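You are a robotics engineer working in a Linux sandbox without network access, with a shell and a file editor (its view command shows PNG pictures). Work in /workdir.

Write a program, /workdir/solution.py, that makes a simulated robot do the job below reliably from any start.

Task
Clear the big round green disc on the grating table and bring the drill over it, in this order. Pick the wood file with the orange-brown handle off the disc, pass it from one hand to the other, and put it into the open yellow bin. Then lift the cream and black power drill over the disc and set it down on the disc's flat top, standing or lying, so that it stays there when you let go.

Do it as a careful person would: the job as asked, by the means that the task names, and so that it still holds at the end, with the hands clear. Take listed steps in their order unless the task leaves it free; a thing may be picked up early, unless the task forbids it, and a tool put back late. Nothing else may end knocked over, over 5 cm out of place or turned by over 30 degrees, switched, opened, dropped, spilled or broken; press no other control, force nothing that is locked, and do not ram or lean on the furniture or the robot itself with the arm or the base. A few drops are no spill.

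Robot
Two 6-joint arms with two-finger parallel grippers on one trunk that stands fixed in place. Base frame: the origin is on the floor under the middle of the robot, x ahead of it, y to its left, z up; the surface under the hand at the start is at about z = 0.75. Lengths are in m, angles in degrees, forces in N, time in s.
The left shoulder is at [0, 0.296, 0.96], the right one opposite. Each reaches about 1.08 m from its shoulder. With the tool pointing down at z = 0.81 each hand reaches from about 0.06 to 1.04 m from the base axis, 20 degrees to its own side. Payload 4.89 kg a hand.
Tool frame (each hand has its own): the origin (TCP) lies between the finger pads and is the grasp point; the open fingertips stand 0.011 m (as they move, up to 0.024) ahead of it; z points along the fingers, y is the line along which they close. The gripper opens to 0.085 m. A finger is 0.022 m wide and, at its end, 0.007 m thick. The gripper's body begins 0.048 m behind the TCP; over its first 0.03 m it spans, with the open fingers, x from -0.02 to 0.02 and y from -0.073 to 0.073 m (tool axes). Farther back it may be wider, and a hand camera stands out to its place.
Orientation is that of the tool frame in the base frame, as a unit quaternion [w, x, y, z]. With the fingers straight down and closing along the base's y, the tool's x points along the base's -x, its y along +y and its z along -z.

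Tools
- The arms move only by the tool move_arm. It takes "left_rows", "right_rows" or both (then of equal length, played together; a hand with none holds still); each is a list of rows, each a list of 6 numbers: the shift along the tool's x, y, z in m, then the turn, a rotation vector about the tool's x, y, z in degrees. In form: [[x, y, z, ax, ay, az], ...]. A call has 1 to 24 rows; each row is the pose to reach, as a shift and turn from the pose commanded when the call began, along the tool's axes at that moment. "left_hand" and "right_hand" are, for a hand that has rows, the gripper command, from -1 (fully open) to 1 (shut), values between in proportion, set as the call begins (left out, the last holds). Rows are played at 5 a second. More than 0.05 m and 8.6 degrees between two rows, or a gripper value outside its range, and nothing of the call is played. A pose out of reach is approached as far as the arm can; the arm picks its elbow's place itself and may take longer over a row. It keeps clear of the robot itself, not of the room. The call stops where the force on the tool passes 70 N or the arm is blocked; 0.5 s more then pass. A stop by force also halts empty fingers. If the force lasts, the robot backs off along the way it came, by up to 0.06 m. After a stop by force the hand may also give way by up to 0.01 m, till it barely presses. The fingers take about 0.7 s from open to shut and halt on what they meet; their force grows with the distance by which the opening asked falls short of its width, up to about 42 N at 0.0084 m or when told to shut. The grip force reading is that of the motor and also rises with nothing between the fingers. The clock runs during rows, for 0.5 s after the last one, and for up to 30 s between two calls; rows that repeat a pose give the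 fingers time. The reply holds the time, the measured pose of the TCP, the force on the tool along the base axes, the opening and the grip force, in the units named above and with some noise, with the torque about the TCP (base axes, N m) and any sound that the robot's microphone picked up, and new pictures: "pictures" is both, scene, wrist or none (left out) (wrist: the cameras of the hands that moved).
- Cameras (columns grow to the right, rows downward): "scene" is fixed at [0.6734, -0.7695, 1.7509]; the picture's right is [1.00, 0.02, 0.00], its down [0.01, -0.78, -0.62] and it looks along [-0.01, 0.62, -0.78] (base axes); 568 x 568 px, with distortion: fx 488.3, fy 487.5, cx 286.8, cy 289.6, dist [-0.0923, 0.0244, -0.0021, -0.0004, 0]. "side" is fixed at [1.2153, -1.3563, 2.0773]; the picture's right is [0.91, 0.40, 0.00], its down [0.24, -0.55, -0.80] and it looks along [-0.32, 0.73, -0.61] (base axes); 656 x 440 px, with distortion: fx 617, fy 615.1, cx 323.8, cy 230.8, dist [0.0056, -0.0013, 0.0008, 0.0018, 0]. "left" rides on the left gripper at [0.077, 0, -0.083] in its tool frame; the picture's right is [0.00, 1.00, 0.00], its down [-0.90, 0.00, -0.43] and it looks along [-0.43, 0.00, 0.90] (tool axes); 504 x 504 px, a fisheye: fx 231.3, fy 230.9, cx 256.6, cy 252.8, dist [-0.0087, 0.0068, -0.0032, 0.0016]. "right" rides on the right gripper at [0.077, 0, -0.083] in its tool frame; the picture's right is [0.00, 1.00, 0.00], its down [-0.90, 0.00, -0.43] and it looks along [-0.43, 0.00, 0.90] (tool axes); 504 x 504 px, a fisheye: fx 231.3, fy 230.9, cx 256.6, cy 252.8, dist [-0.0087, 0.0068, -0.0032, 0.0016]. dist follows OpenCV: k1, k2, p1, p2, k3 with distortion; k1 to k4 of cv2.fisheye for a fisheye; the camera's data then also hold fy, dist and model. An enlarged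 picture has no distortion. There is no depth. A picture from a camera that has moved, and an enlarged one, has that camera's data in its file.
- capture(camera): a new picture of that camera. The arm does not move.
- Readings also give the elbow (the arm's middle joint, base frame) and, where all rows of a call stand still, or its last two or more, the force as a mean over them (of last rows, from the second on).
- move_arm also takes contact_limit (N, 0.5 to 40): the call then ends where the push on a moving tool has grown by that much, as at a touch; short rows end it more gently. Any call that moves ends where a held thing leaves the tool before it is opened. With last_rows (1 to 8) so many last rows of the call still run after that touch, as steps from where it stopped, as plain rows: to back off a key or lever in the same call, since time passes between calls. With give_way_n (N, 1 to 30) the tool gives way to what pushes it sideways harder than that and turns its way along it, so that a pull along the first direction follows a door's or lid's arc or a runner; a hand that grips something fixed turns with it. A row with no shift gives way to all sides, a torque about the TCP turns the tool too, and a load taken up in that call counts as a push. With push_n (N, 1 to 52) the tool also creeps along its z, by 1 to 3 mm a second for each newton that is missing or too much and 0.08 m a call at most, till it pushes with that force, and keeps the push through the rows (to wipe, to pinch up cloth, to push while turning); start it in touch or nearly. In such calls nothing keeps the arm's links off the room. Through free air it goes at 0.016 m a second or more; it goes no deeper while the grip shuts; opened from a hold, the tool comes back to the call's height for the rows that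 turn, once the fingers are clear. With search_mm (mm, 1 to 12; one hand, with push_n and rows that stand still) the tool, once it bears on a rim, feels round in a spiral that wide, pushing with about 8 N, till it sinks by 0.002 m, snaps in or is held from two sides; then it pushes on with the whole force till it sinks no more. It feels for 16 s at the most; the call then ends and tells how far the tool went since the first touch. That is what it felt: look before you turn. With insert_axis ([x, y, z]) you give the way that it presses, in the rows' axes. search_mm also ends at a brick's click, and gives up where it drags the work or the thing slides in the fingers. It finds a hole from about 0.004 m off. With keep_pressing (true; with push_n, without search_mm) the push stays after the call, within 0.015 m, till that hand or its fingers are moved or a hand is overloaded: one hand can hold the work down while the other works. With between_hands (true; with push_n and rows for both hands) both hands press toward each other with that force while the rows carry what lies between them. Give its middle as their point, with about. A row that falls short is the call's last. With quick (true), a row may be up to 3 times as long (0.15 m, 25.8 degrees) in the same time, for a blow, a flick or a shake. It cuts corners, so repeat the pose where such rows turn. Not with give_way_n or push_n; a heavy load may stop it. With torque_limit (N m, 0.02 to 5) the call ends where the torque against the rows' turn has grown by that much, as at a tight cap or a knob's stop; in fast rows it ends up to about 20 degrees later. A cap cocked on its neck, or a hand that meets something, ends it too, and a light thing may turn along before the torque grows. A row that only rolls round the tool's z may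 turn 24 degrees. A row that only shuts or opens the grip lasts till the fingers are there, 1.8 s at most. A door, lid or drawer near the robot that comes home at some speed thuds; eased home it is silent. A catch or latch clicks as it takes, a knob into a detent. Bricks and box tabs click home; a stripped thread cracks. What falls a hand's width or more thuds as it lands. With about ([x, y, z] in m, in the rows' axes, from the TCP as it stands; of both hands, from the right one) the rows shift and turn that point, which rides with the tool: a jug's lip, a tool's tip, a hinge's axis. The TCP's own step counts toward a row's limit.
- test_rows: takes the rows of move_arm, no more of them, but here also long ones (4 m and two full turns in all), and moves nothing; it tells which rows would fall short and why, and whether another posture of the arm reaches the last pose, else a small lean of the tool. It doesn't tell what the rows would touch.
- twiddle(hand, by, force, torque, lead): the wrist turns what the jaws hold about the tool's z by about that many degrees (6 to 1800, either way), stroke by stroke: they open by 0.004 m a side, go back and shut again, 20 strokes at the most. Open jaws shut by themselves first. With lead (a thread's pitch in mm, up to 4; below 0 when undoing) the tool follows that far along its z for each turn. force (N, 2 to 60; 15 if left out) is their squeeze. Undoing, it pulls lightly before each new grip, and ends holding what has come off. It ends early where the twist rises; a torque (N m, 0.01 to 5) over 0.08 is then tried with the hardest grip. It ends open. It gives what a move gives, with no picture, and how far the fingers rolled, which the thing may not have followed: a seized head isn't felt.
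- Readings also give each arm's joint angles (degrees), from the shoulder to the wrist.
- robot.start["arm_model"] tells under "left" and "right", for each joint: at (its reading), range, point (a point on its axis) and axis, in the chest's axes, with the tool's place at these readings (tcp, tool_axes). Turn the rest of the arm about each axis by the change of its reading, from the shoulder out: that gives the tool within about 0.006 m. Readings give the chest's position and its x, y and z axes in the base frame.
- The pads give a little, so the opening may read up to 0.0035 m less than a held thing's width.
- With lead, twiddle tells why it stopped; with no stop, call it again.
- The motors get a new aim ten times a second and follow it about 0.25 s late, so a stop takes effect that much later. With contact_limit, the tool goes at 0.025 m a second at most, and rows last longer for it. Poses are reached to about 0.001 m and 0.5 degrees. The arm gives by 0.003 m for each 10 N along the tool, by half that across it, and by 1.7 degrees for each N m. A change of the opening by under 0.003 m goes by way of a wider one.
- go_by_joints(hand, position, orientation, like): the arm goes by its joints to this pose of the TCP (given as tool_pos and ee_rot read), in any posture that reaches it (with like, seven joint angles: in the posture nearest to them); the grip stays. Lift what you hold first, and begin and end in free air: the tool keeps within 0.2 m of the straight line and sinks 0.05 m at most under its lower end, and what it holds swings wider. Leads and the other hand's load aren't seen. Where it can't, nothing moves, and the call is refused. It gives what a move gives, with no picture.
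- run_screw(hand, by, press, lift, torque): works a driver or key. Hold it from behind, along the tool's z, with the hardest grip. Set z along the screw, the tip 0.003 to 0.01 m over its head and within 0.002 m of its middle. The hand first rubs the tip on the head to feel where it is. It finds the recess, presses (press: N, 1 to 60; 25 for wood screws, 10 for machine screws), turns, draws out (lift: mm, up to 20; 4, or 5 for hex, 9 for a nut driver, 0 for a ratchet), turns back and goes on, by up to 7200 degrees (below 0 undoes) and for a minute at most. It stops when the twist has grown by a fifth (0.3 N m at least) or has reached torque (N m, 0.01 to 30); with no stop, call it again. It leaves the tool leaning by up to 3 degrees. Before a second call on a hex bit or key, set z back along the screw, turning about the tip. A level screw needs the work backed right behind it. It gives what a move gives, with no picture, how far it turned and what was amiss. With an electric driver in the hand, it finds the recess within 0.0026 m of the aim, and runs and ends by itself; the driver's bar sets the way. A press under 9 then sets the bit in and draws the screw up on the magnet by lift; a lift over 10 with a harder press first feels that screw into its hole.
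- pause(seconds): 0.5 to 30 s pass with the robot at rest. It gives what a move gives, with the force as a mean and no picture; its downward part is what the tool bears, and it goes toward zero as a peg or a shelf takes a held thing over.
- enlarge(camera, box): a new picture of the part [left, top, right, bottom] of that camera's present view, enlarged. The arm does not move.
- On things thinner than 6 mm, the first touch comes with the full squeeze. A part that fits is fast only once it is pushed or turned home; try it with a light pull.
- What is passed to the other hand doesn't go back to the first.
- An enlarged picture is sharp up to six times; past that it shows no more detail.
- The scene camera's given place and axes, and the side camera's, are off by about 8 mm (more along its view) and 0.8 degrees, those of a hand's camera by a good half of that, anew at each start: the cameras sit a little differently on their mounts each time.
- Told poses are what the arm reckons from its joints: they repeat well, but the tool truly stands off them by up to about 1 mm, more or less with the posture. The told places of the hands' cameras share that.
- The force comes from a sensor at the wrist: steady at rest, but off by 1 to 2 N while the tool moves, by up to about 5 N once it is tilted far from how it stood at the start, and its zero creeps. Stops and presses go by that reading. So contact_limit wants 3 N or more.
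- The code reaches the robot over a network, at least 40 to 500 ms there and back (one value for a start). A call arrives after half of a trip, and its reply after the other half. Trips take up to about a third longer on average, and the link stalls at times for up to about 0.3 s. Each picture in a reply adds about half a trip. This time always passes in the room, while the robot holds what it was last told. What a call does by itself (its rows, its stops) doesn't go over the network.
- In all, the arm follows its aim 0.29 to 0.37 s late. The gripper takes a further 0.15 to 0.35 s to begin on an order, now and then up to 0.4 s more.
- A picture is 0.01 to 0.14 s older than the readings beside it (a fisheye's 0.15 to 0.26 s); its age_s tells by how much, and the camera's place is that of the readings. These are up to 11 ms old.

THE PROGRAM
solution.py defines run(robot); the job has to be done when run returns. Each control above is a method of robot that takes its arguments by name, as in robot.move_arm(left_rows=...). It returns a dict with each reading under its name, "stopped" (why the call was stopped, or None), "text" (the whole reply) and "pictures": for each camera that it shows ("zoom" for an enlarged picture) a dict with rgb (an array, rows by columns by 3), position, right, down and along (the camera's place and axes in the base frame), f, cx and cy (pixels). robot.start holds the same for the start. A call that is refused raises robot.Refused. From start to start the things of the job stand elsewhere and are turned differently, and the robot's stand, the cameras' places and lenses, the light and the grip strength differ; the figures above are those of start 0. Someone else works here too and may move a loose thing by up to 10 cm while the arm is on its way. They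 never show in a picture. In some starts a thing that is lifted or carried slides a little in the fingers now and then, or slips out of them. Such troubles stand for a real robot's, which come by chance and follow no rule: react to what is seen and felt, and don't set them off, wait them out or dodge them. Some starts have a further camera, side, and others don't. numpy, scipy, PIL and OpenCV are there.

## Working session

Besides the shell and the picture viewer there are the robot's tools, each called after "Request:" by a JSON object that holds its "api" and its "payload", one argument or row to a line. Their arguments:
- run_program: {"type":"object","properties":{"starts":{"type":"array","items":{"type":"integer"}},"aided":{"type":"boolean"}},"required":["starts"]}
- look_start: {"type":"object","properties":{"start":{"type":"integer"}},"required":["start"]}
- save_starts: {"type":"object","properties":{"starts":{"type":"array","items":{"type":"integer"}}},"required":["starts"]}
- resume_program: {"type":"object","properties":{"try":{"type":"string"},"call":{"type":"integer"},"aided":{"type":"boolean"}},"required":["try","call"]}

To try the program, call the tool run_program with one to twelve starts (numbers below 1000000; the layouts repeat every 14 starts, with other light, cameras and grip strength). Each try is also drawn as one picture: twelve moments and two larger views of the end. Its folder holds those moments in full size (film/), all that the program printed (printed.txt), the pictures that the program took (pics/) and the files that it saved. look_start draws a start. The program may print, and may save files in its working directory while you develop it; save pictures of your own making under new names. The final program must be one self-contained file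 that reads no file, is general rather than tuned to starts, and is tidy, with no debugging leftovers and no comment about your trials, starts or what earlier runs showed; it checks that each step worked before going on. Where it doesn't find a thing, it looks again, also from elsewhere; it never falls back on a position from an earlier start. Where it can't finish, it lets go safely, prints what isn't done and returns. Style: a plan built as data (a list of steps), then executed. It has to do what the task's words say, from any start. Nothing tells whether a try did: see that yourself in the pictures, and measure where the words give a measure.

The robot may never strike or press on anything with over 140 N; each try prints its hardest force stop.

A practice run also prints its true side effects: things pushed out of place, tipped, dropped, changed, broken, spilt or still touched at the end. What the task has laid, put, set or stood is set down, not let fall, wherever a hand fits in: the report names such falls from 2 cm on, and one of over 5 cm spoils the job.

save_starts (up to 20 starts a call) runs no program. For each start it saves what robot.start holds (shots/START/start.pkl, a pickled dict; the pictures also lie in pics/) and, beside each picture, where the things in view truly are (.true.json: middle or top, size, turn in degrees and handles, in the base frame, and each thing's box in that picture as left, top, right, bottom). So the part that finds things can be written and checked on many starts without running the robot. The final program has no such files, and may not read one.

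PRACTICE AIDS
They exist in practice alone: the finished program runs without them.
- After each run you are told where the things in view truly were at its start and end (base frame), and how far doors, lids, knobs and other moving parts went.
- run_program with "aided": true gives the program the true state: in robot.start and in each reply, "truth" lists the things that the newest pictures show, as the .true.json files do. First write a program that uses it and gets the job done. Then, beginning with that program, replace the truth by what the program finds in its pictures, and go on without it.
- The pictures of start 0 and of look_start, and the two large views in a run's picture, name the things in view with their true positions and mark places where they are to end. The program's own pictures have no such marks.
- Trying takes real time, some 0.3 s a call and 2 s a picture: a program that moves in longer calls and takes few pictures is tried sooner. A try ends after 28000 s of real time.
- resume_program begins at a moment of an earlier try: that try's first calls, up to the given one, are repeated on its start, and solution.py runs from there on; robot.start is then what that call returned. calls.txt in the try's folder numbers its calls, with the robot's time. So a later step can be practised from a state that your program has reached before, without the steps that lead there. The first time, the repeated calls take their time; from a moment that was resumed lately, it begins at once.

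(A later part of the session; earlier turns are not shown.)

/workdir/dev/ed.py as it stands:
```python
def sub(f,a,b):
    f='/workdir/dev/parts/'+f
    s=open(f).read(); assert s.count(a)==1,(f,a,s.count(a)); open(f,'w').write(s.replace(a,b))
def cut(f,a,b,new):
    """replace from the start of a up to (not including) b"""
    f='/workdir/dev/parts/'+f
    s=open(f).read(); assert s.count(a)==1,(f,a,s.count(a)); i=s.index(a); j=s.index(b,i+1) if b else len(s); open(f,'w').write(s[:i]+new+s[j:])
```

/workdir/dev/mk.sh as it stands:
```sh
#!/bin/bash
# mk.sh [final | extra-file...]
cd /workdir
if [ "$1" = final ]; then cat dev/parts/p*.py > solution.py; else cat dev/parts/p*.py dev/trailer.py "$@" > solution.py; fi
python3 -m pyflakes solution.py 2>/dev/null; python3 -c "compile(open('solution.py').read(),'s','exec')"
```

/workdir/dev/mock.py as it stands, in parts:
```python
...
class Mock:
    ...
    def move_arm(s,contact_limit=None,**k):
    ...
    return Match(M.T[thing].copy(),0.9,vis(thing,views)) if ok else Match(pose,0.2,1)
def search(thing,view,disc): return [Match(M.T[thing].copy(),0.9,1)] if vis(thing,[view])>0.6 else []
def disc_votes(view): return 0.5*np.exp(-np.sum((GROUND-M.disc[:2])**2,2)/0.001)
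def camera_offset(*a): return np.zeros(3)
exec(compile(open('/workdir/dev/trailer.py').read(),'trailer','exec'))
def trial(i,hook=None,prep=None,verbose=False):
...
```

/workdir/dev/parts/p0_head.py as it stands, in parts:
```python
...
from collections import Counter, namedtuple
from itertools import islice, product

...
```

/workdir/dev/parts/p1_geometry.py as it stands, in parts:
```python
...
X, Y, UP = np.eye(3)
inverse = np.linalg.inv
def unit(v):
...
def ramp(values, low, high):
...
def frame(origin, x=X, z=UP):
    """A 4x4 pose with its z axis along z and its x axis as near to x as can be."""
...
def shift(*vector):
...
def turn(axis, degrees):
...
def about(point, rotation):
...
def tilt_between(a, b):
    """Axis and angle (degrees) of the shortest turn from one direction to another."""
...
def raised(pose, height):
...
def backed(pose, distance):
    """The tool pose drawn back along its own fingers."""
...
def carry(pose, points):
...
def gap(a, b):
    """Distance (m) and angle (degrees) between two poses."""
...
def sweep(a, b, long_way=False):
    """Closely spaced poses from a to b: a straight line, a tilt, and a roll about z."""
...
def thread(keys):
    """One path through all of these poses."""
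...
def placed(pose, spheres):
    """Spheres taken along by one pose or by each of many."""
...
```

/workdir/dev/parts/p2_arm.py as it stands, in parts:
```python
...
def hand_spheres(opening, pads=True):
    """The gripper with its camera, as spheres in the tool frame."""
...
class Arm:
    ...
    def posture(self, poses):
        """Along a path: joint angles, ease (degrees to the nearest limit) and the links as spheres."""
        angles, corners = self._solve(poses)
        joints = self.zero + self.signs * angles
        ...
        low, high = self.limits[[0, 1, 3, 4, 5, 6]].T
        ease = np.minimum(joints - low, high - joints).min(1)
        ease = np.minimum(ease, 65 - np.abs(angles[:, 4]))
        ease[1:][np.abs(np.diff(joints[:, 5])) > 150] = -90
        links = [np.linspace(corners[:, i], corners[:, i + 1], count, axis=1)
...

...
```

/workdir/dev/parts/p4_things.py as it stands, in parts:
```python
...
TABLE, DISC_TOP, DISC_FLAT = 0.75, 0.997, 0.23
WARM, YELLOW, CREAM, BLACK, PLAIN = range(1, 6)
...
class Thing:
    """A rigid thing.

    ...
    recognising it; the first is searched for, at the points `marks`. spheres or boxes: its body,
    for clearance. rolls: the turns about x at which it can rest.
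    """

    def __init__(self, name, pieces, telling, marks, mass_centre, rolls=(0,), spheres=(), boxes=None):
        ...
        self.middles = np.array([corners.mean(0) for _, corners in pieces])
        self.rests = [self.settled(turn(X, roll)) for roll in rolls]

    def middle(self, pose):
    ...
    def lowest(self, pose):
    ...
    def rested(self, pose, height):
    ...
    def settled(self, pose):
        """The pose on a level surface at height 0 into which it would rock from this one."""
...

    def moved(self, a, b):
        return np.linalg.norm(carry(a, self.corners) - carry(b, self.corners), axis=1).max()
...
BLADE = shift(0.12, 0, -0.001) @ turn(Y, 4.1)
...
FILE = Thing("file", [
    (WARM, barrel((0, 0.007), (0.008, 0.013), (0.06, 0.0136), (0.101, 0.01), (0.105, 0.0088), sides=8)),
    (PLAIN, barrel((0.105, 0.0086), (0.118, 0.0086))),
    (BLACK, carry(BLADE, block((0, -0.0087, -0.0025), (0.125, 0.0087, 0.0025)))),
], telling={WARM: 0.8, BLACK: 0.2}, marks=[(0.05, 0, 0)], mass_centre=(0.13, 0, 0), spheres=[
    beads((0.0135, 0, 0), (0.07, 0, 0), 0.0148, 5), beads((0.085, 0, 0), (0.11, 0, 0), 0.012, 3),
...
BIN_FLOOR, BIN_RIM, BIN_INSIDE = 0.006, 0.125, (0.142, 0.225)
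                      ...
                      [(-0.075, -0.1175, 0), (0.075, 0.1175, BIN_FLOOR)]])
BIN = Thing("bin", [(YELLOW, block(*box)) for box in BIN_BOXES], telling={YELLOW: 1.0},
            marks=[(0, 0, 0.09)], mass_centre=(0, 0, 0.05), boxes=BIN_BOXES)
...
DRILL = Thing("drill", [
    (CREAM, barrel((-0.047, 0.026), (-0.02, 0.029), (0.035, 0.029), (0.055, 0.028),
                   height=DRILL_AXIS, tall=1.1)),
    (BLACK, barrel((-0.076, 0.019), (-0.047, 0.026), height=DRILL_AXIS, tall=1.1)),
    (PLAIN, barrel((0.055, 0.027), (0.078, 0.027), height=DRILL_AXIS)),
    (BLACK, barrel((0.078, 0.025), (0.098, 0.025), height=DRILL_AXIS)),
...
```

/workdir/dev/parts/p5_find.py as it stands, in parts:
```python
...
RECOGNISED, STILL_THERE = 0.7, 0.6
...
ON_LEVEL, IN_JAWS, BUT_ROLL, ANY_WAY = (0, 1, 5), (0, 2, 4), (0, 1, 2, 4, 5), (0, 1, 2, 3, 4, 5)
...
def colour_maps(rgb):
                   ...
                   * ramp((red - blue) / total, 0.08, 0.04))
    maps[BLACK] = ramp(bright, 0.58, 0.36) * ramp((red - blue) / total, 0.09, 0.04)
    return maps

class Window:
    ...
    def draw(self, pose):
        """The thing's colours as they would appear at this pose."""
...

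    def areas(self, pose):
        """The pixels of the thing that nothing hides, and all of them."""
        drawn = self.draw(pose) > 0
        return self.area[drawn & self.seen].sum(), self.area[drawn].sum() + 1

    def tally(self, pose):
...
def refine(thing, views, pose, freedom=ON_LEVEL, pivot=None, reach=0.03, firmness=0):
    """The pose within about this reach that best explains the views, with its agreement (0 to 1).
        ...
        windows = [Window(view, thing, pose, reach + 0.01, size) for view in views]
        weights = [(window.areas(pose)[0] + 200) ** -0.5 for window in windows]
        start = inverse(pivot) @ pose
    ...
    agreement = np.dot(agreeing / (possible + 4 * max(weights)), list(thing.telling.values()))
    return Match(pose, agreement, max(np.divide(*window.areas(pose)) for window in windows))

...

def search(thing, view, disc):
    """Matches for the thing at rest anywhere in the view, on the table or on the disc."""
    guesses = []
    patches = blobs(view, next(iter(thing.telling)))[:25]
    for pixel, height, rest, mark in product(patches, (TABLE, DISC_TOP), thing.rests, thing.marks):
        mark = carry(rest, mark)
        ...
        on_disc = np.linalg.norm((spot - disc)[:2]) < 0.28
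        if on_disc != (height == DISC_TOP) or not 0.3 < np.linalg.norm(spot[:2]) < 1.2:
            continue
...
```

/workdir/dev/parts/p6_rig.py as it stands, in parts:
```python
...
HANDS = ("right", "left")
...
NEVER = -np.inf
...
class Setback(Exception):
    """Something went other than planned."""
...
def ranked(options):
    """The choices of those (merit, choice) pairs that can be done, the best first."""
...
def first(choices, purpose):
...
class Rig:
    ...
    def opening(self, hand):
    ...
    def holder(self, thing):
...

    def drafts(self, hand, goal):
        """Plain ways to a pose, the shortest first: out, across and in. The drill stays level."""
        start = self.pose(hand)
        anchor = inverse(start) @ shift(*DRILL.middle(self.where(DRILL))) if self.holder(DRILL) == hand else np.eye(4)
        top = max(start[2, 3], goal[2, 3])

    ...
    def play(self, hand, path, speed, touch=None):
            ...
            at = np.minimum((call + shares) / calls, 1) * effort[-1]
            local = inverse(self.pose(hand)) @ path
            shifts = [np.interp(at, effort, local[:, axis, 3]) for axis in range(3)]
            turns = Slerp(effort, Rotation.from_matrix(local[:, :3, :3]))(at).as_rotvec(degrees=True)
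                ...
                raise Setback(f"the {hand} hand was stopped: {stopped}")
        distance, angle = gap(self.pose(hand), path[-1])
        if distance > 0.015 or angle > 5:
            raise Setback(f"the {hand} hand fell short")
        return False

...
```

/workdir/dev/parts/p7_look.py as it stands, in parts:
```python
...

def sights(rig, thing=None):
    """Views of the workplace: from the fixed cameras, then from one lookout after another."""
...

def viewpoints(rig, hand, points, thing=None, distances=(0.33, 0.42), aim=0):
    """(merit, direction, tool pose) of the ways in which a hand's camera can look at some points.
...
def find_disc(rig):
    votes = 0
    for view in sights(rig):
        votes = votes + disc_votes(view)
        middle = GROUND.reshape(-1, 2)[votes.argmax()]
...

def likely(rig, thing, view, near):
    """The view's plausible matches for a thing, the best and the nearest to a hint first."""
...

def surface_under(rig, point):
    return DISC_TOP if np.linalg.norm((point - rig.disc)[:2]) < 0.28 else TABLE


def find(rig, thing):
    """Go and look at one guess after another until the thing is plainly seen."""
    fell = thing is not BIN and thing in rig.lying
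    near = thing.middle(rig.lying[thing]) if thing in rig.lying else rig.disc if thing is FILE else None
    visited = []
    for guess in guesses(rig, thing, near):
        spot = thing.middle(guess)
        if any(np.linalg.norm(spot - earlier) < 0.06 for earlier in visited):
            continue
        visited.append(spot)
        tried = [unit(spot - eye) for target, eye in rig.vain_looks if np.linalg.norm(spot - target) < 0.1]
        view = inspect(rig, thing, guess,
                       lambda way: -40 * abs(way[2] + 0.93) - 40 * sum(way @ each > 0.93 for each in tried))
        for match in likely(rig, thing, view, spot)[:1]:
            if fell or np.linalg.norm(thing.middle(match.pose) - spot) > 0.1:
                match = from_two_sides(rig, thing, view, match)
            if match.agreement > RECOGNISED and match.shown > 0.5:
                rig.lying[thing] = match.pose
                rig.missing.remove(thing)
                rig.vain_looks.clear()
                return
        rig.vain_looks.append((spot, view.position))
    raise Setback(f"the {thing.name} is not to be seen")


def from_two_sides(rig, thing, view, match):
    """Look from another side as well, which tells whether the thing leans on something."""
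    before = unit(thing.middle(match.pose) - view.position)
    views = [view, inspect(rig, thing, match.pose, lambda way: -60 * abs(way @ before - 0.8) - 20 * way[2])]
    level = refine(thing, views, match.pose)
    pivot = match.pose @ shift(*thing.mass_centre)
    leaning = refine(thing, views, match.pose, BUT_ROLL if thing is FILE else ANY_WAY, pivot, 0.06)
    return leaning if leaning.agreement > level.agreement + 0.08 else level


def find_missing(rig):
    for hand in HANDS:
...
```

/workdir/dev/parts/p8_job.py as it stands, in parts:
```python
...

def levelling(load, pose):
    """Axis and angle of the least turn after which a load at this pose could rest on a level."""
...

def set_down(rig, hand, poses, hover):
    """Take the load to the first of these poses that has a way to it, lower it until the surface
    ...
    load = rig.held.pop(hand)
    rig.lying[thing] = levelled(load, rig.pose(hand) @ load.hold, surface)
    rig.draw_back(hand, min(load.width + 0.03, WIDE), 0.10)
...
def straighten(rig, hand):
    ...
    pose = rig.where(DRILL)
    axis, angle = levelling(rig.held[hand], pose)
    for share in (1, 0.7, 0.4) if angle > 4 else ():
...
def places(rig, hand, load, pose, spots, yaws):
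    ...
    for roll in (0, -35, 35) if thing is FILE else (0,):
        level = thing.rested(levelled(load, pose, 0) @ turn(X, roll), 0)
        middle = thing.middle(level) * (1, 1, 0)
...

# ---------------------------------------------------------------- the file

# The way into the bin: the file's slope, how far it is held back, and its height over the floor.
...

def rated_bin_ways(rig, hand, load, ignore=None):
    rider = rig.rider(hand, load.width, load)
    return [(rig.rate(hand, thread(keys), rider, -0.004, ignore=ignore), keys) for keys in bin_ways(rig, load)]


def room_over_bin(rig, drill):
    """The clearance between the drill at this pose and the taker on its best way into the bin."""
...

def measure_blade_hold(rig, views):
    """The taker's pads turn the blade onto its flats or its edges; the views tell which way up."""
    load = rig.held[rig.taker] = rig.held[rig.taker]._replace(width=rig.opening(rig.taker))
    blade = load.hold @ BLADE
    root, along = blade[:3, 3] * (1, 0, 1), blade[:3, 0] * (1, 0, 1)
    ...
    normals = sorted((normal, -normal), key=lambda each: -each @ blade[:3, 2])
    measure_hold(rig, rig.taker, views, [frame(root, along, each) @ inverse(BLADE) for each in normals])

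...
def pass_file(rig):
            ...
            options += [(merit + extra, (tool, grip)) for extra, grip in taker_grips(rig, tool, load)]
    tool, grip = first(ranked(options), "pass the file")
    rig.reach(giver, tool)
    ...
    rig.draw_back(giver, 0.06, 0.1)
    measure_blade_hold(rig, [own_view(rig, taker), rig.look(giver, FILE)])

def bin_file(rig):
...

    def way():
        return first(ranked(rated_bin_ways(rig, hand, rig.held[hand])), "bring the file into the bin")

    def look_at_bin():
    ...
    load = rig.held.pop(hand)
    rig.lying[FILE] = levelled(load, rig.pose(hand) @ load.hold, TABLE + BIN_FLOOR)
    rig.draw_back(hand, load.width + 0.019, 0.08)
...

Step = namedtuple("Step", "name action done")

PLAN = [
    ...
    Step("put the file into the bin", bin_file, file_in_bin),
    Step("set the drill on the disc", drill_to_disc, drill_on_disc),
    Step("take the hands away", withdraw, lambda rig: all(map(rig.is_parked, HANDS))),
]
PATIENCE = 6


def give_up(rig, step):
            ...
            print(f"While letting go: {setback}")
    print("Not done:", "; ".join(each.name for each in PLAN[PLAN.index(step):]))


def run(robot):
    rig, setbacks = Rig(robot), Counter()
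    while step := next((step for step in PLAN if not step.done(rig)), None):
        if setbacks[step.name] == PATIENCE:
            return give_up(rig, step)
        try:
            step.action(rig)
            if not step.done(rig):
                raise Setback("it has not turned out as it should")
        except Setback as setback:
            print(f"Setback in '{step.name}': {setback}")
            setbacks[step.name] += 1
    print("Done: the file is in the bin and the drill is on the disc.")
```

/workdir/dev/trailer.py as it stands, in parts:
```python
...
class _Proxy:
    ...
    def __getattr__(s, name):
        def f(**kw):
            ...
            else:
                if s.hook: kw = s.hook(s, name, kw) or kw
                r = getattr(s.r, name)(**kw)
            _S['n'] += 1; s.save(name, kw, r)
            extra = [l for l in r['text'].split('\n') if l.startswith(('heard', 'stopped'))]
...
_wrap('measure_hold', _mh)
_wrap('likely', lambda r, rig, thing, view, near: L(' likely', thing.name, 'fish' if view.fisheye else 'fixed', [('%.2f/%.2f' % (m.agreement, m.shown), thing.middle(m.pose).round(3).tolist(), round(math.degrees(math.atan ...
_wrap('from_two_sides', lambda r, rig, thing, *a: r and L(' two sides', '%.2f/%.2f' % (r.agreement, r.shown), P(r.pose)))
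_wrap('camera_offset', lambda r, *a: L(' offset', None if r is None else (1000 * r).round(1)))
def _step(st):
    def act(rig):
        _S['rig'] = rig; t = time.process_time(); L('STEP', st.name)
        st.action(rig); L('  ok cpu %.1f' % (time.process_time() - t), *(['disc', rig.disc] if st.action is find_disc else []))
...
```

```bash
cd /workdir/dev; cp -r parts parts_bak2; python3 - <<'E'
exec(open('/workdir/dev/ed.py').read())
# workspace
sub('p2_arm.py','''        ease = np.minimum(joints - low, high - joints).min(1)
        ease = np.minimum(ease, 65 - np.abs(angles[:, 4]))
''','''        ahead = corners[:, -1, 0] - self.base[0]
        ease = np.minimum.reduce([np.minimum(joints - low, high - joints).min(1),
                                  65 - np.abs(angles[:, 4]), 200 * (ahead - 0.22)])
''')
sub('p2_arm.py','''        """Along a path: joint angles, ease (degrees to the nearest limit) and the links as spheres."""
''','''        """Along a path: joint angles, ease and the links as spheres. The ease, in degrees, is the
        room left to the joints' limits and to postures in which the arm would swing round."""
''')
sub('p5_find.py','''not 0.3 < np.linalg.norm(spot[:2]) < 1.2:''','''spot[0] < 0.35 or np.linalg.norm(spot[:2]) > 1.2:''')
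# play
sub('p6_rig.py','''            local = inverse(self.pose(hand)) @ path
''','''            start = self.pose(hand)
            local = inverse(start) @ path
''')
sub('p6_rig.py','''        distance, angle = gap(self.pose(hand), path[-1])
        if distance > 0.015 or angle > 5:
            raise Setback(f"the {hand} hand fell short")
''','''            aim = start @ shift(*np.array(shifts)[:, -1]) @ turn(turns[-1], np.linalg.norm(turns[-1]))
            distance, angle = gap(self.pose(hand), aim)
            if distance > 0.015 or angle > 5:
                raise Setback(f"the {hand} hand fell short")
''')
# blade on yellow
sub('p5_find.py','''    maps[BLACK] = ramp(bright, 0.58, 0.36) * ramp((red - blue) / total, 0.09, 0.04)
''','''    # In the bin, steel takes on the yellow; there it shows as a streak darker than its surroundings.
    patch = np.ones((len(light) // 8,) * 2, np.uint8)
    around, in_bin = (cv2.morphologyEx(each, cv2.MORPH_CLOSE, patch) for each in (total, maps[YELLOW]))
    maps[BLACK] = np.maximum(ramp(bright, 0.58, 0.36) * ramp((red - blue) / total, 0.09, 0.04),
                             in_bin * ramp(yellowness, 0.02, 0.05) * ramp(total / around, 0.94, 0.86))
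''')
# shown by telling colours
sub('p5_find.py','''    def areas(self, pose):
        """The pixels of the thing that nothing hides, and all of them."""
        drawn = self.draw(pose) > 0
        return self.area[drawn & self.seen].sum(), self.area[drawn].sum() + 1
''','''    def pixels(self, pose):
        return self.area[(self.draw(pose) > 0) & self.seen].sum()

    def shown(self, pose):
        """How much of the thing's telling colours nothing hides."""
        drawing = self.draw(pose)
        return sum(weight * np.sum((drawing == colour) & self.seen) / (np.sum(drawing == colour) + 1)
                   for colour, weight in self.thing.telling.items())
''')
sub('p5_find.py','(window.areas(pose)[0] + 200)','(window.pixels(pose) + 200)')
sub('p5_find.py','max(np.divide(*window.areas(pose)) for window in windows)','max(window.shown(pose) for window in windows)')
sub('p5_find.py','''def search(thing, view, disc):
    """Matches for the thing at rest anywhere in the view, on the table or on the disc."""''','''def search(thing, view, disc, rests):
    """Matches for the thing resting in one of these ways, on the table or on the disc."""''')
sub('p5_find.py','(TABLE, DISC_TOP), thing.rests, thing.marks)','(TABLE, DISC_TOP), rests, thing.marks)')
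sub('p4_things.py','''BIN = Thing("bin"''','''# After a fall, the file may also lean on something or lie across the bin.
FILE_LEANS = [raised(FILE.rests[0], BIN_RIM), *(FILE.rested(turn(Y, slope), 0) for slope in (-60, -35, 35, 60))]
BIN = Thing("bin"''')
cut('p7_look.py','def sights(','def viewpoints(','''def glances(rig, thing=None):
    """Views that take no move."""
    return [rig.look(camera, thing) for camera in (*rig.fixed_cameras, *HANDS) if camera not in rig.held]


def lookouts(rig, thing=None):
    """Views of the workplace from one place above it after another."""
    for hand, pose in LOOKOUTS:
        if hand not in rig.held and rig.rate(hand, [pose], rig.rider(hand), 0.05) > NEVER and rig.has_way(hand, pose):
            rig.reach(hand, pose)
            yield rig.look(hand, thing)


''')
sub('p7_look.py','''    for view in sights(rig):
''','''    for view in chain((rig.look(camera) for camera in rig.fixed_cameras), lookouts(rig)):
''')
sub('p0_head.py','import islice, product','import chain, islice, product')
cut('p7_look.py','def likely(','def find_missing(','''def surface_under(rig, point):
    return DISC_TOP if np.linalg.norm((point - rig.disc)[:2]) < 0.28 else TABLE


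def likely(rig, thing, views, near, rests):
    """Plausible matches for a thing in any of these views, the best and the nearest to a hint first."""
    def merit(match):
        distance = 0 if near is None else np.linalg.norm((thing.middle(match.pose) - near)[:2])
        return match.agreement * math.sqrt(match.shown) - 0.3 * max(distance - 0.2, 0)
    return ranked((merit(match), match) for view in views for match in search(thing, view, rig.disc, rests)
                  if match.agreement > 0.5 and match.shown > 0.25)


def guesses(rig, thing):
    """Poses at which the thing may be: where it was last known, then what the cameras suggest."""
    near = rig.disc if thing is FILE else None
    if thing in rig.lying:
        near = thing.middle(rig.lying[thing])
        yield thing.rested(rig.lying[thing], surface_under(rig, near))
    for views in chain([glances(rig, thing)], ([view] for view in lookouts(rig, thing))):
        yield from (match.pose for match in likely(rig, thing, views, near, thing.rests)[:3])


def find(rig, thing):
    """Go and look at one guess after another until the thing is plainly seen."""
    disturbed = thing is not BIN and thing in rig.lying
    rests = thing.rests + FILE_LEANS if disturbed and thing is FILE else thing.rests
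    visited = []
    for guess in guesses(rig, thing):
        spot = thing.middle(guess)
        if any(np.linalg.norm(spot - earlier) < 0.06 for earlier in visited):
            continue
        visited.append(spot)
        tried = [unit(spot - eye) for target, eye in rig.vain_looks if np.linalg.norm(spot - target) < 0.1]
        view = inspect(rig, thing, guess,
                       lambda way: -40 * abs(way[2] + 0.93) - 40 * sum(way @ each > 0.93 for each in tried))
        matches = likely(rig, thing, [view], spot, rests)
        if matches and (disturbed or np.linalg.norm(thing.middle(matches[0].pose) - spot) > 0.1):
            matches = from_two_sides(rig, thing, view, matches[:5])
        if matches and matches[0].agreement > RECOGNISED and matches[0].shown > 0.5:
            rig.lying[thing] = matches[0].pose
            rig.missing.remove(thing)
            rig.vain_looks.clear()
            return
        rig.vain_looks.append((spot, view.position))
    raise Setback(f"the {thing.name} is not to be seen")


def from_two_sides(rig, thing, view, matches):
    """Check matches from another side as well, which also tells whether the thing leans on something."""
    pose = matches[0].pose
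    before = unit(thing.middle(pose) - view.position)
    views = [view, inspect(rig, thing, pose, lambda way: -100 * abs(tilt_between(way, before)[1] / 35 - 1) - 20 * way[2])]
    options = []
    for match in matches:
        level = levelled(thing, match.pose, surface_under(rig, thing.middle(match.pose)))
        options.append((0.06, refine(thing, views, level)))
        if thing is not BIN:
            pivot = match.pose @ shift(*thing.mass_centre)
            options.append((0, refine(thing, views, match.pose, BUT_ROLL if thing is FILE else ANY_WAY, pivot, 0.06)))
    return ranked((match.agreement + bonus, match) for bonus, match in options
                  if thing.lowest(match.pose)[2] > TABLE - 0.04)


''')
cut('p8_job.py','def levelling(','def set_down(','')
sub('p4_things.py','''    def moved(self, a, b):''','''    def levelling(self, pose):
        """Axis and angle of the least turn after which it could rest on a level."""
        ups = [pose[:3, :3] @ rest[2, :3] for rest in self.rests]
        if self.round:
            ups = [frame(UP, x=UP, z=pose[:3, :3] @ self.rests[0][0, :3])[:3, 0]]
        return min((tilt_between(up, UP) for up in ups), key=lambda tilt: tilt[1])

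    def levelled(self, pose, height):
        return self.rested(about(self.middle(pose), turn(*self.levelling(pose))) @ pose, height)

    def moved(self, a, b):''')
sub('p4_things.py','''rolls: the turns about x at which it can rest.
''','''rolls: the turns about x at which it can rest; none if it can at any.
''')
sub('p4_things.py','''        self.rests = [self.settled(turn(X, roll)) for roll in rolls]
''','''        self.round = not rolls
        self.rests = [self.settled(turn(X, roll)) for roll in rolls or (0,)]
''')
sub('p4_things.py','mass_centre=(0.13, 0, 0), spheres=[','mass_centre=(0.13, 0, 0), rolls=(), spheres=[')
sub('p7_look.py','levelled(thing, match.pose, surface_under','thing.levelled(match.pose, surface_under')
sub('p8_job.py','levelled(load, rig.pose(hand) @ load.hold, surface)','thing.levelled(rig.pose(hand) @ load.hold, surface)')
sub('p8_job.py','levelling(rig.held[hand], pose)','DRILL.levelling(pose)')
sub('p8_job.py','thing.rested(levelled(load, pose, 0) @ turn(X, roll), 0)','thing.levelled(pose @ turn(X, roll), 0)')
sub('p8_job.py','levelled(load, rig.pose(hand) @ load.hold, TABLE + BIN_FLOOR)','FILE.levelled(rig.pose(hand) @ load.hold, TABLE + BIN_FLOOR)')
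E
grep -n "levelled\|levelling" parts/*.py | cut -c1-150; sed -n '/^def file_in_bin/,/^def measure_blade/p' parts/p8_job.py | head -5
```

```text
parts/p4_things.py:59:    def levelling(self, pose):
parts/p4_things.py:66:    def levelled(self, pose, height):
parts/p4_things.py:67:        return self.rested(about(self.middle(pose), turn(*self.levelling(pose))) @ pose, height)
parts/p7_look.py:138:        level = thing.levelled(match.pose, surface_under(rig, thing.middle(match.pose)))
parts/p8_job.py:41:    rig.lying[thing] = thing.levelled(rig.pose(hand) @ load.hold, surface)
parts/p8_job.py:52:    axis, angle = DRILL.levelling(pose)
parts/p8_job.py:66:        level = thing.levelled(pose @ turn(X, roll), 0)
parts/p8_job.py:254:    rig.lying[FILE] = FILE.levelled(rig.pose(hand) @ load.hold, TABLE + BIN_FLOOR)
def file_in_bin(rig):
    if FILE not in rig.lying or not rig.passed:
        return False
    x, y, z = FILE.middle(inverse(rig.lying[BIN]) @ rig.lying[FILE])
    return abs(x) < BIN_INSIDE[0] / 2 and abs(y) < BIN_INSIDE[1] / 2 and z < 0.08
```

```bash
cd /workdir/dev; python3 - <<'E'
exec(open('/workdir/dev/ed.py').read())
cut('p8_job.py','def file_in_bin(','def measure_blade_hold(','''def within_bin(rig, points, height):
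    x, y, z = carry(inverse(rig.lying[BIN]) @ rig.lying[FILE], points).T
    return np.all((abs(x) < BIN_INSIDE[0] / 2 + 0.008) & (abs(y) < BIN_INSIDE[1] / 2 + 0.008) & (z < height))


def file_in_bin(rig):
    return rig.passed and FILE in rig.lying and within_bin(rig, FILE.mass_centre, BIN_RIM - 0.02)


def file_sticks_out(rig):
    return file_in_bin(rig) and not within_bin(rig, [(0.02, 0, 0), (0.22, 0, 0)], BIN_RIM)


def file_grips(rig):
    """(merit, (hand, grip in the file's frame)). The giver takes the file by its handle. Once it has
    been passed, the taker is preferred, and best takes it by the root of its blade."""
    pose = rig.lying[FILE]
    square = about(FILE.middle(pose), turn(*FILE.levelling(pose)).T)
    level = inverse(square) @ pose
    ways = [(0, rig.giver, 0.05, 3)]
    if rig.passed:
        ways += [(90, rig.taker, 0.136, -8), (60, rig.taker, 0.06, 0), (50, rig.taker, 0.185, 0)]
    for (merit, hand, along, side), facing, pitch, roll in product(ways, (1, -1), range(-40, 41, 10), (0, 12, -12, 28, -28)):
        point = carry(level, (along, 0, 0) if along < 0.12 else carry(BLADE, (along - 0.12, 0, 0)))
        tool = backed(square @ frame(point, x=level[:3, 0] * facing, z=-UP) @ turn(X, roll) @ turn(Y, pitch), 0.011)
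        merit += rig.rate(hand, [tool, backed(tool, 0.05), backed(tool, 0.1)], rig.rider(hand, 0.055), -0.012, ignore=FILE)
        if merit > NEVER and rig.fits_beside(hand, tool, 0.055, FILE):
            yield merit + side * facing - 0.4 * abs(pitch) - 0.5 * abs(roll), (hand, inverse(pose) @ tool)


def pick_file(rig):
    hand, grip = first(ranked(file_grips(rig)), "grip the file")
    tool = close_in(rig, hand, FILE, grip, 0.055, (0.09, 0.03))
    touched = rig.move(hand, backed(tool, -0.009), touch=5)
    rig.move(hand, backed(rig.pose(hand), 0.005) if touched else tool)
    recheck(rig, FILE, rig.look(hand, FILE))
    if gap(rig.pose(hand), rig.lying[FILE] @ grip)[0] > 0.015 or not rig.seize(hand, FILE, 0.002, 0.036):
        abandon(rig, hand, FILE, 0.055)
    rig.move(hand, backed(rig.pose(hand), 0.06))
    if rig.held[hand].width < 0.021:
        measure_blade_hold(rig, hand, [own_view(rig, hand)])


''')
sub('p8_job.py','''def measure_blade_hold(rig, views):
    """The taker's pads turn the blade onto its flats or its edges; the views tell which way up."""
    load = rig.held[rig.taker] = rig.held[rig.taker]._replace(width=rig.opening(rig.taker))
''','''def measure_blade_hold(rig, hand, views):
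    """The pads turn the blade onto its flats or its edges; the views tell which way up."""
    load = rig.held[hand] = rig.held[hand]._replace(width=rig.opening(hand))
''')
sub('p8_job.py','measure_hold(rig, rig.taker, views, [frame','measure_hold(rig, hand, views, [frame')
sub('p8_job.py','measure_blade_hold(rig, [own_view(rig, taker)','measure_blade_hold(rig, taker, [own_view(rig, taker)')
sub('p6_rig.py','''    def drafts(self''','''    def fits_beside(self, hand, pose, opening, thing):
        """Whether a hand at this pose touches nothing but this thing and the surface under it."""
        spheres = placed(pose, hand_spheres(opening))
        others = [each.distance(at, spheres[:, :3]) for each, at in self.lying.items() if each is not thing]
        return (np.array(others) - spheres[:, 3]).min() > 0.003

    def drafts(self''')
sub('p6_rig.py','def fits_beside(self, hand, pose, opening, thing)','def fits_beside(self, pose, opening, thing)')
sub('p6_rig.py','touches nothing but this thing and the surface under it','is clear of all things but this one')
sub('p8_job.py','rig.fits_beside(hand, tool','rig.fits_beside(tool')
# regrasp
sub('p8_job.py','''    def way():
        return first(ranked(rated_bin_ways(rig, hand, rig.held[hand])), "bring the file into the bin")
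''','''    def way():
        return first_or_regrip(rig, hand, rated_bin_ways(rig, hand, rig.held[hand]), "bring the file into the bin")
''')
sub('p8_job.py','''    tool, grip = first(ranked(options), "pass the file")''','''    tool, grip = first_or_regrip(rig, giver, options, "pass the file")''')
sub('p8_job.py','''# ---------------------------------------------------------------- the file
''','''def first_or_regrip(rig, hand, options, purpose):
    """The best of the options. If there is none, the load is put aside to be gripped anew."""
    choices = ranked(options)
    if not choices:
        put_aside(rig, hand)
    return first(choices, purpose)


# ---------------------------------------------------------------- the file
''')
sub('p8_job.py','''def rated_bin_ways(rig, hand, load, ignore=None):
    rider = rig.rider(hand, load.width, load)
    return [(rig.rate(hand, thread(keys), rider, -0.004, ignore=ignore), keys) for keys in bin_ways(rig, load)]


''','')
sub('p8_job.py','''        return first_or_regrip(rig, hand, rated_bin_ways(rig, hand, rig.held[hand]), "bring the file into the bin")
''','''        options = [(rig.rate(hand, thread(keys), rig.rider(hand), -0.004), keys) for keys in bin_ways(rig, rig.held[hand])]
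        return first_or_regrip(rig, hand, options, "bring the file into the bin")
''')
sub('p8_job.py','''Step = namedtuple("Step", "name action done")
''','''# A step is tried until it is done or has had so many setbacks. Only a needed one then ends the job.
Step = namedtuple("Step", "name action done patience needed", defaults=(6, True))
''')
sub('p8_job.py','''    Step("set the drill on the disc",''','''    Step("take the file up again if it sticks out", pick_file, lambda rig: not file_sticks_out(rig), 2, False),
    Step("set the drill on the disc",''')
sub('p8_job.py','''PATIENCE = 6
''','')
sub('p8_job.py','''PLAN[PLAN.index(step):]))''','''PLAN[PLAN.index(step):] if each.needed))''')
cut('p8_job.py','def run(robot):',None,'''def run(robot):
    rig, setbacks = Rig(robot), Counter()

    def due(step):
        return not step.done(rig) and (step.needed or setbacks[step] < step.patience)

    while step := next(filter(due, PLAN), None):
        if setbacks[step] == step.patience:
            return give_up(rig, step)
        try:
            step.action(rig)
            if not step.done(rig):
                raise Setback("it has not turned out as it should")
        except Setback as setback:
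            print(f"Setback in '{step.name}': {setback}")
            setbacks[step] += 1
    print("Done: the file is in the bin and the drill is on the disc.")
''')
s=open('trailer.py').read()
s=s.replace("lambda r, rig, thing, view, near: L(' likely', thing.name, 'fish' if view.fisheye else 'fixed',","lambda r, rig, thing, views, *a: L(' likely', thing.name, len(views),")
s=s.replace("r and L(' two sides', '%.2f/%.2f' % (r.agreement, r.shown), P(r.pose)))","r and L(' two sides', ['%.2f' % m.agreement for m in r], '%.2f' % r[0].shown, P(r[0].pose)))")
open('trailer.py','w').write(s)
s=open('mock.py').read()
s=s.replace("def search(thing,view,disc)","def search(thing,view,disc,rests)")
open('mock.py','w').write(s)
E
(python3 mock.py 0 1 2 3 4 5  > m_a.txt 2>&1 &) ; python3 mock.py 6 7 8 9 10 11 12 13; sleep 10; cat m_a.txt
```

```text
6 t184 cpu5 calls89 pics37  ease14@72 disc-3@82 arm14@45 file8@61 bin2@58 drill12@72 ['rel file 9', 'rel drill -5'] []
7 t180 cpu5 calls90 pics38  ease11@3 disc-3@83 arm14@46 file8@62 bin2@59 drill8@84 ['rel file 9', 'rel drill -5'] []
8 t173 cpu5 calls88 pics37  ease14@71 disc-3@81 arm14@43 file8@58 bin1@57 drill12@71 ['rel file 9', 'rel drill -5'] []
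9 t171 cpu5 calls89 pics38  ease18@76 disc-3@82 arm14@46 file8@61 bin2@58 drill12@72 ['rel file 9', 'rel drill -5'] []
10 t176 cpu5 calls90 pics38  ease10@3 disc-3@83 arm14@47 file8@62 bin2@59 drill12@73 ['rel file 9', 'rel drill -5'] []
11 t177 cpu5 calls90 pics38  ease18@77 disc-3@83 arm14@47 file8@62 bin1@61 drill12@73 ['rel file 9', 'rel drill -5'] []
12 t182 cpu6 calls91 pics38  ease18@73 disc-3@84 arm14@46 file8@62 bin2@59 drill12@73 ['rel file 9', 'rel drill -5'] []
13 t195 cpu6 calls94 pics38  ease7@84 disc-3@87 arm14@47 file8@64 bin2@61 drill8@88 ['rel file 9', 'rel drill -5'] []
0 t181 cpu5 calls91 pics38  ease18@77 disc-3@84 arm14@46 file8@62 bin2@59 drill12@73 ['rel file 9', 'rel drill -5'] []
1 t180 cpu14 calls91 pics38  ease9@78 disc-3@84 arm14@47 file8@63 bin2@60 drill12@74 ['rel file 9', 'rel drill -5'] []
2 t184 cpu6 calls92 pics38  ease18@79 disc-3@85 arm14@46 file8@62 bin1@61 drill12@75 ['rel file 9', 'rel drill -5'] []
3 t184 cpu5 calls91 pics38  ease10@3 disc-3@84 arm14@46 file8@63 bin2@60 drill12@74 ['rel file 9', 'rel drill -5'] []
4 t175 cpu5 calls90 pics38  ease13@3 disc-3@83 arm14@47 file8@62 bin2@59 drill12@73 ['rel file 9', 'rel drill -5'] []
5 t235 cpu19 calls112 pics44 ROOM ease7@99 disc-3@105 arm14@67 file8@83 bin2@80 drill8@46 ['rel drill -5', 'rel file 9', 'rel drill -5'] []
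```

```bash
cd /workdir/dev; python3 - <<'E'
exec(open('/workdir/dev/ed.py').read())
cut('p6_rig.py','    def fits_beside(','    def drafts(','')
sub('p8_job.py','''        merit += rig.rate(hand, [tool, backed(tool, 0.05), backed(tool, 0.1)], rig.rider(hand, 0.055), -0.012, ignore=FILE)
        if merit > NEVER and rig.fits_beside(tool, 0.055, FILE):
            yield merit + side * facing - 0.4 * abs(pitch) - 0.5 * abs(roll), (hand, inverse(pose) @ tool)
''','''        merit += rig.rate(hand, sweep(backed(tool, 0.016), backed(tool, 0.1)), rig.rider(hand, 0.055), 0.002, ignore=FILE)
        yield merit + side * facing - 0.4 * abs(pitch) - 0.5 * abs(roll), (hand, inverse(pose) @ tool)
''')
E
python3 mock.py 3 6; ./mk.sh
```

```text
3 t184 cpu5 calls91 pics38  ease10@3 disc-3@84 arm14@46 file8@63 bin2@60 drill12@74 ['rel file 9', 'rel drill -5'] []
6 t184 cpu5 calls89 pics37  ease14@72 disc-3@82 arm14@45 file8@61 bin2@58 drill12@72 ['rel file 9', 'rel drill -5'] []
```

Request:
{"api": "run_program", "payload": {
  "starts": [31,36]
}}

```text
start 31: the program ran to its end; ended at 206 s after 97 calls; force stops 0; side effects: none; picture: runs/013_start31/film.png
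truly, at the start (base frame, m): wood file middle [0.625, -0.285, 1.012], turned 75.0 degrees; parts bin middle [0.845, 0.272, 0.812], turned 111.0 degrees; power drill middle [0.888, 0.058, 0.888], turned 180.0 degrees; green disc top top [0.714, -0.406, 0.997], turned 0.0 degrees; round green disc middle [0.715, -0.406, 0.888], turned 0.0 degrees
truly, at the end (base frame, m): wood file middle [0.839, 0.272, 0.767], turned -131.0 degrees; parts bin middle [0.845, 0.272, 0.812], turned 111.0 degrees; power drill middle [0.711, -0.415, 1.136], turned 136.0 degrees; green disc top top [0.714, -0.406, 0.997], turned 0.0 degrees; drill chuck middle [0.621, -0.329, 1.195], turned to -0.0 degrees (shut 0.0, open 360.0); drill torque collar middle [0.648, -0.355, 1.195], turned to 240.0 degrees (shut 0.0, open 240.0); drill speed switch middle [0.699, -0.404, 1.229], slid to 0.0 (shut 0.0, open 0.012); drill direction switch middle [0.7, -0.412, 1.163], slid to 0.005 (shut -0.005, open 0.005); drill trigger middle [0.688, -0.393, 1.145], slid to -0.0 (shut 0.0, open 0.009); battery release button middle [0.655, -0.361, 1.034], turned to -0.0 degrees (shut 0.0, open 12.0); drill battery middle [0.698, -0.403, 1.023], turned 136.0 degrees
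truly, parts that move: drill chuck turns from 0 (shut) to 360 (open) degrees: 0 at the start, 0 to 0 on the way, -0 at the end; drill torque collar turns from 0 (shut) to 240 (open) degrees: 240 at the start, 240 to 240 on the way, 240 at the end; drill speed switch slides from 0 (shut) to 12 (open) mm: 0 at the start, 0 to 0 on the way, 0 at the end; drill trigger slides from 0 (shut) to 9 (open) mm: -0 at the start, -0 to -0 on the way, -0 at the end; drill direction switch slides from -5 (shut) to 5 (open) mm: 5 at the start, 5 to 5 on the way, 5 at the end; battery release button turns from 0 (shut) to 12 (open) degrees: -0 at the start, -0 to -0 on the way, -0 at the end
[97] Done: the file is in the bin and the drill is on the disc.

start 36: the program ran to its end; ended at 208 s after 89 calls; force stops 0; side effects: none; picture: runs/013_start36/film.png
truly, at the start (base frame, m): wood file middle [0.836, -0.489, 1.012], turned -159.0 degrees; parts bin middle [0.805, 0.214, 0.812], turned 120.0 degrees; power drill middle [0.938, 0.008, 0.888], turned 180.0 degrees; green disc top top [0.764, -0.456, 0.997], turned 0.0 degrees
truly, at the end (base frame, m): wood file middle [0.808, 0.21, 0.767], turned -117.0 degrees; parts bin middle [0.805, 0.214, 0.812], turned 120.0 degrees; power drill middle [0.771, -0.475, 1.136], turned 135.0 degrees; green disc top top [0.764, -0.456, 0.997], turned 0.0 degrees; drill chuck middle [0.683, -0.387, 1.195], turned to -0.0 degrees (shut 0.0, open 360.0); drill torque collar middle [0.71, -0.413, 1.195], turned to 240.0 degrees (shut 0.0, open 240.0); drill speed switch middle [0.76, -0.463, 1.229], slid to 0.0 (shut 0.0, open 0.012); drill trigger middle [0.749, -0.453, 1.145], slid to -0.0 (shut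 0.0, open 0.009); drill direction switch middle [0.76, -0.471, 1.163], slid to 0.005 (shut -0.005, open 0.005); battery release button middle [0.716, -0.42, 1.034], turned to -0.0 degrees (shut 0.0, open 12.0); drill battery middle [0.758, -0.462, 1.023], turned 135.0 degrees
truly, parts that move: drill chuck turns from 0 (shut) to 360 (open) degrees: 0 at the start, 0 to 0 on the way, -0 at the end; drill torque collar turns from 0 (shut) to 240 (open) degrees: 240 at the start, 240 to 240 on the way, 240 at the end; drill speed switch slides from 0 (shut) to 12 (open) mm: 0 at the start, 0 to 0 on the way, 0 at the end; drill trigger slides from 0 (shut) to 9 (open) mm: -0 at the start, -0 to -0 on the way, -0 at the end; drill direction switch slides from -5 (shut) to 5 (open) mm: 5 at the start, 5 to 5 on the way, 5 at the end; battery release button turns from 0 (shut) to 12 (open) degrees: -0 at the start, -0 to -0 on the way, -0 at the end
[89] Done: the file is in the bin and the drill is on the disc.
```

```bash
cd /workdir/dev; python3 - <<'E'
s=open('trailer.py').read()
s=s.replace("""                if s.hook: kw = s.hook(s, name, kw) or kw
                r = getattr(s.r, name)(**kw)
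""","""                r = (s.hook and s.hook(s, name, kw)) or getattr(s.r, name)(**kw)
                for t in r.get('truth') or ():
                    if 'centre' in t: _S.setdefault('truth', {})[t['name']] = t
""")
s=s.replace("""_S['rig'] = rig; t = time.process_time(); L('STEP', st.name)""","""_S['rig'] = rig; _S['step'] = st.name; t = time.process_time(); L('STEP', st.name)""")
s=s.replace("""def _step(st):""","""def _found(r, rig, thing):
    t = _S.get('truth', {}).get({FILE: 'wood file', BIN: 'parts bin', DRILL: 'power drill'}[thing])
    if thing in rig.lying and _S['n'] > 36 and t:
        L(' found' if thing not in rig.missing else ' NOT found', thing.name, carry(rig.lying[thing], {FILE: (0.1225, 0, 0), BIN: (0, 0, 0.062), DRILL: (0, 0, 0.138)}[thing]).round(3).tolist(), 'truth', t['centre'], t['yaw'], t['tilt'], t['foot_top_z'])
_wrap('find', _found)
def _step(st):""")
open('trailer.py','w').write(s)
open('drop.py','w').write('''
import random
_R = random.Random()
_T = {'left': DROPS[:]}
def HOOK(proxy, name, kw):
    """DROPS: list of (thing, test(rig, pose of thing)) -> open the fingers at the first row that passes"""
    rig = _S['rig']
    if name != 'move_arm' or not _T['left'] or rig is None: return None
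    h = 'left' if 'left_rows' in kw else 'right'
    thing, test = _T['left'][0]
    if rig.holder(thing) != h or h + '_hand' in kw: return None
    rows = kw[h + '_rows']
    for i, r in enumerate(rows):
        p = rig.pose(h) @ shift(*r[:3]) @ turn(r[3:], np.linalg.norm(r[3:])) @ rig.held[h].hold
        if test(rig, p):
            _T['left'].pop(0); L('  DROP', thing.name, P(p))
            proxy.r.move_arm(**{h + '_rows': rows[:i + 1]})
            r = dict(proxy.r.move_arm(**{h + '_rows': [[0] * 6] * 5, h + '_hand': -1}))
            r['stopped'] = 'the held thing left the tool'
            return r
''')
open('k_bin.py','w').write('''
import random
_d = random.choice([0.03, 0.05, 0.07, 0.1, 0.14, 0.2])
DROPS = [(FILE, lambda rig, p: 'into the bin' in _S['step'] and np.linalg.norm((FILE.middle(p) - rig.lying[BIN][:3, 3])[:2]) < _d)]
''')
open('k_drill.py','w').write('''
import random
_d = random.choice([0.02, 0.06, 0.12, 0.2, -0.12, -0.05])
DROPS = [(DRILL, lambda rig, p: p[2, 3] > TABLE + _d if _d > 0 else np.linalg.norm((DRILL.middle(p) - rig.disc)[:2]) < -_d)]
''')
E
./mk.sh dev/k_bin.py dev/drop.py
```

```text
(no output)
```

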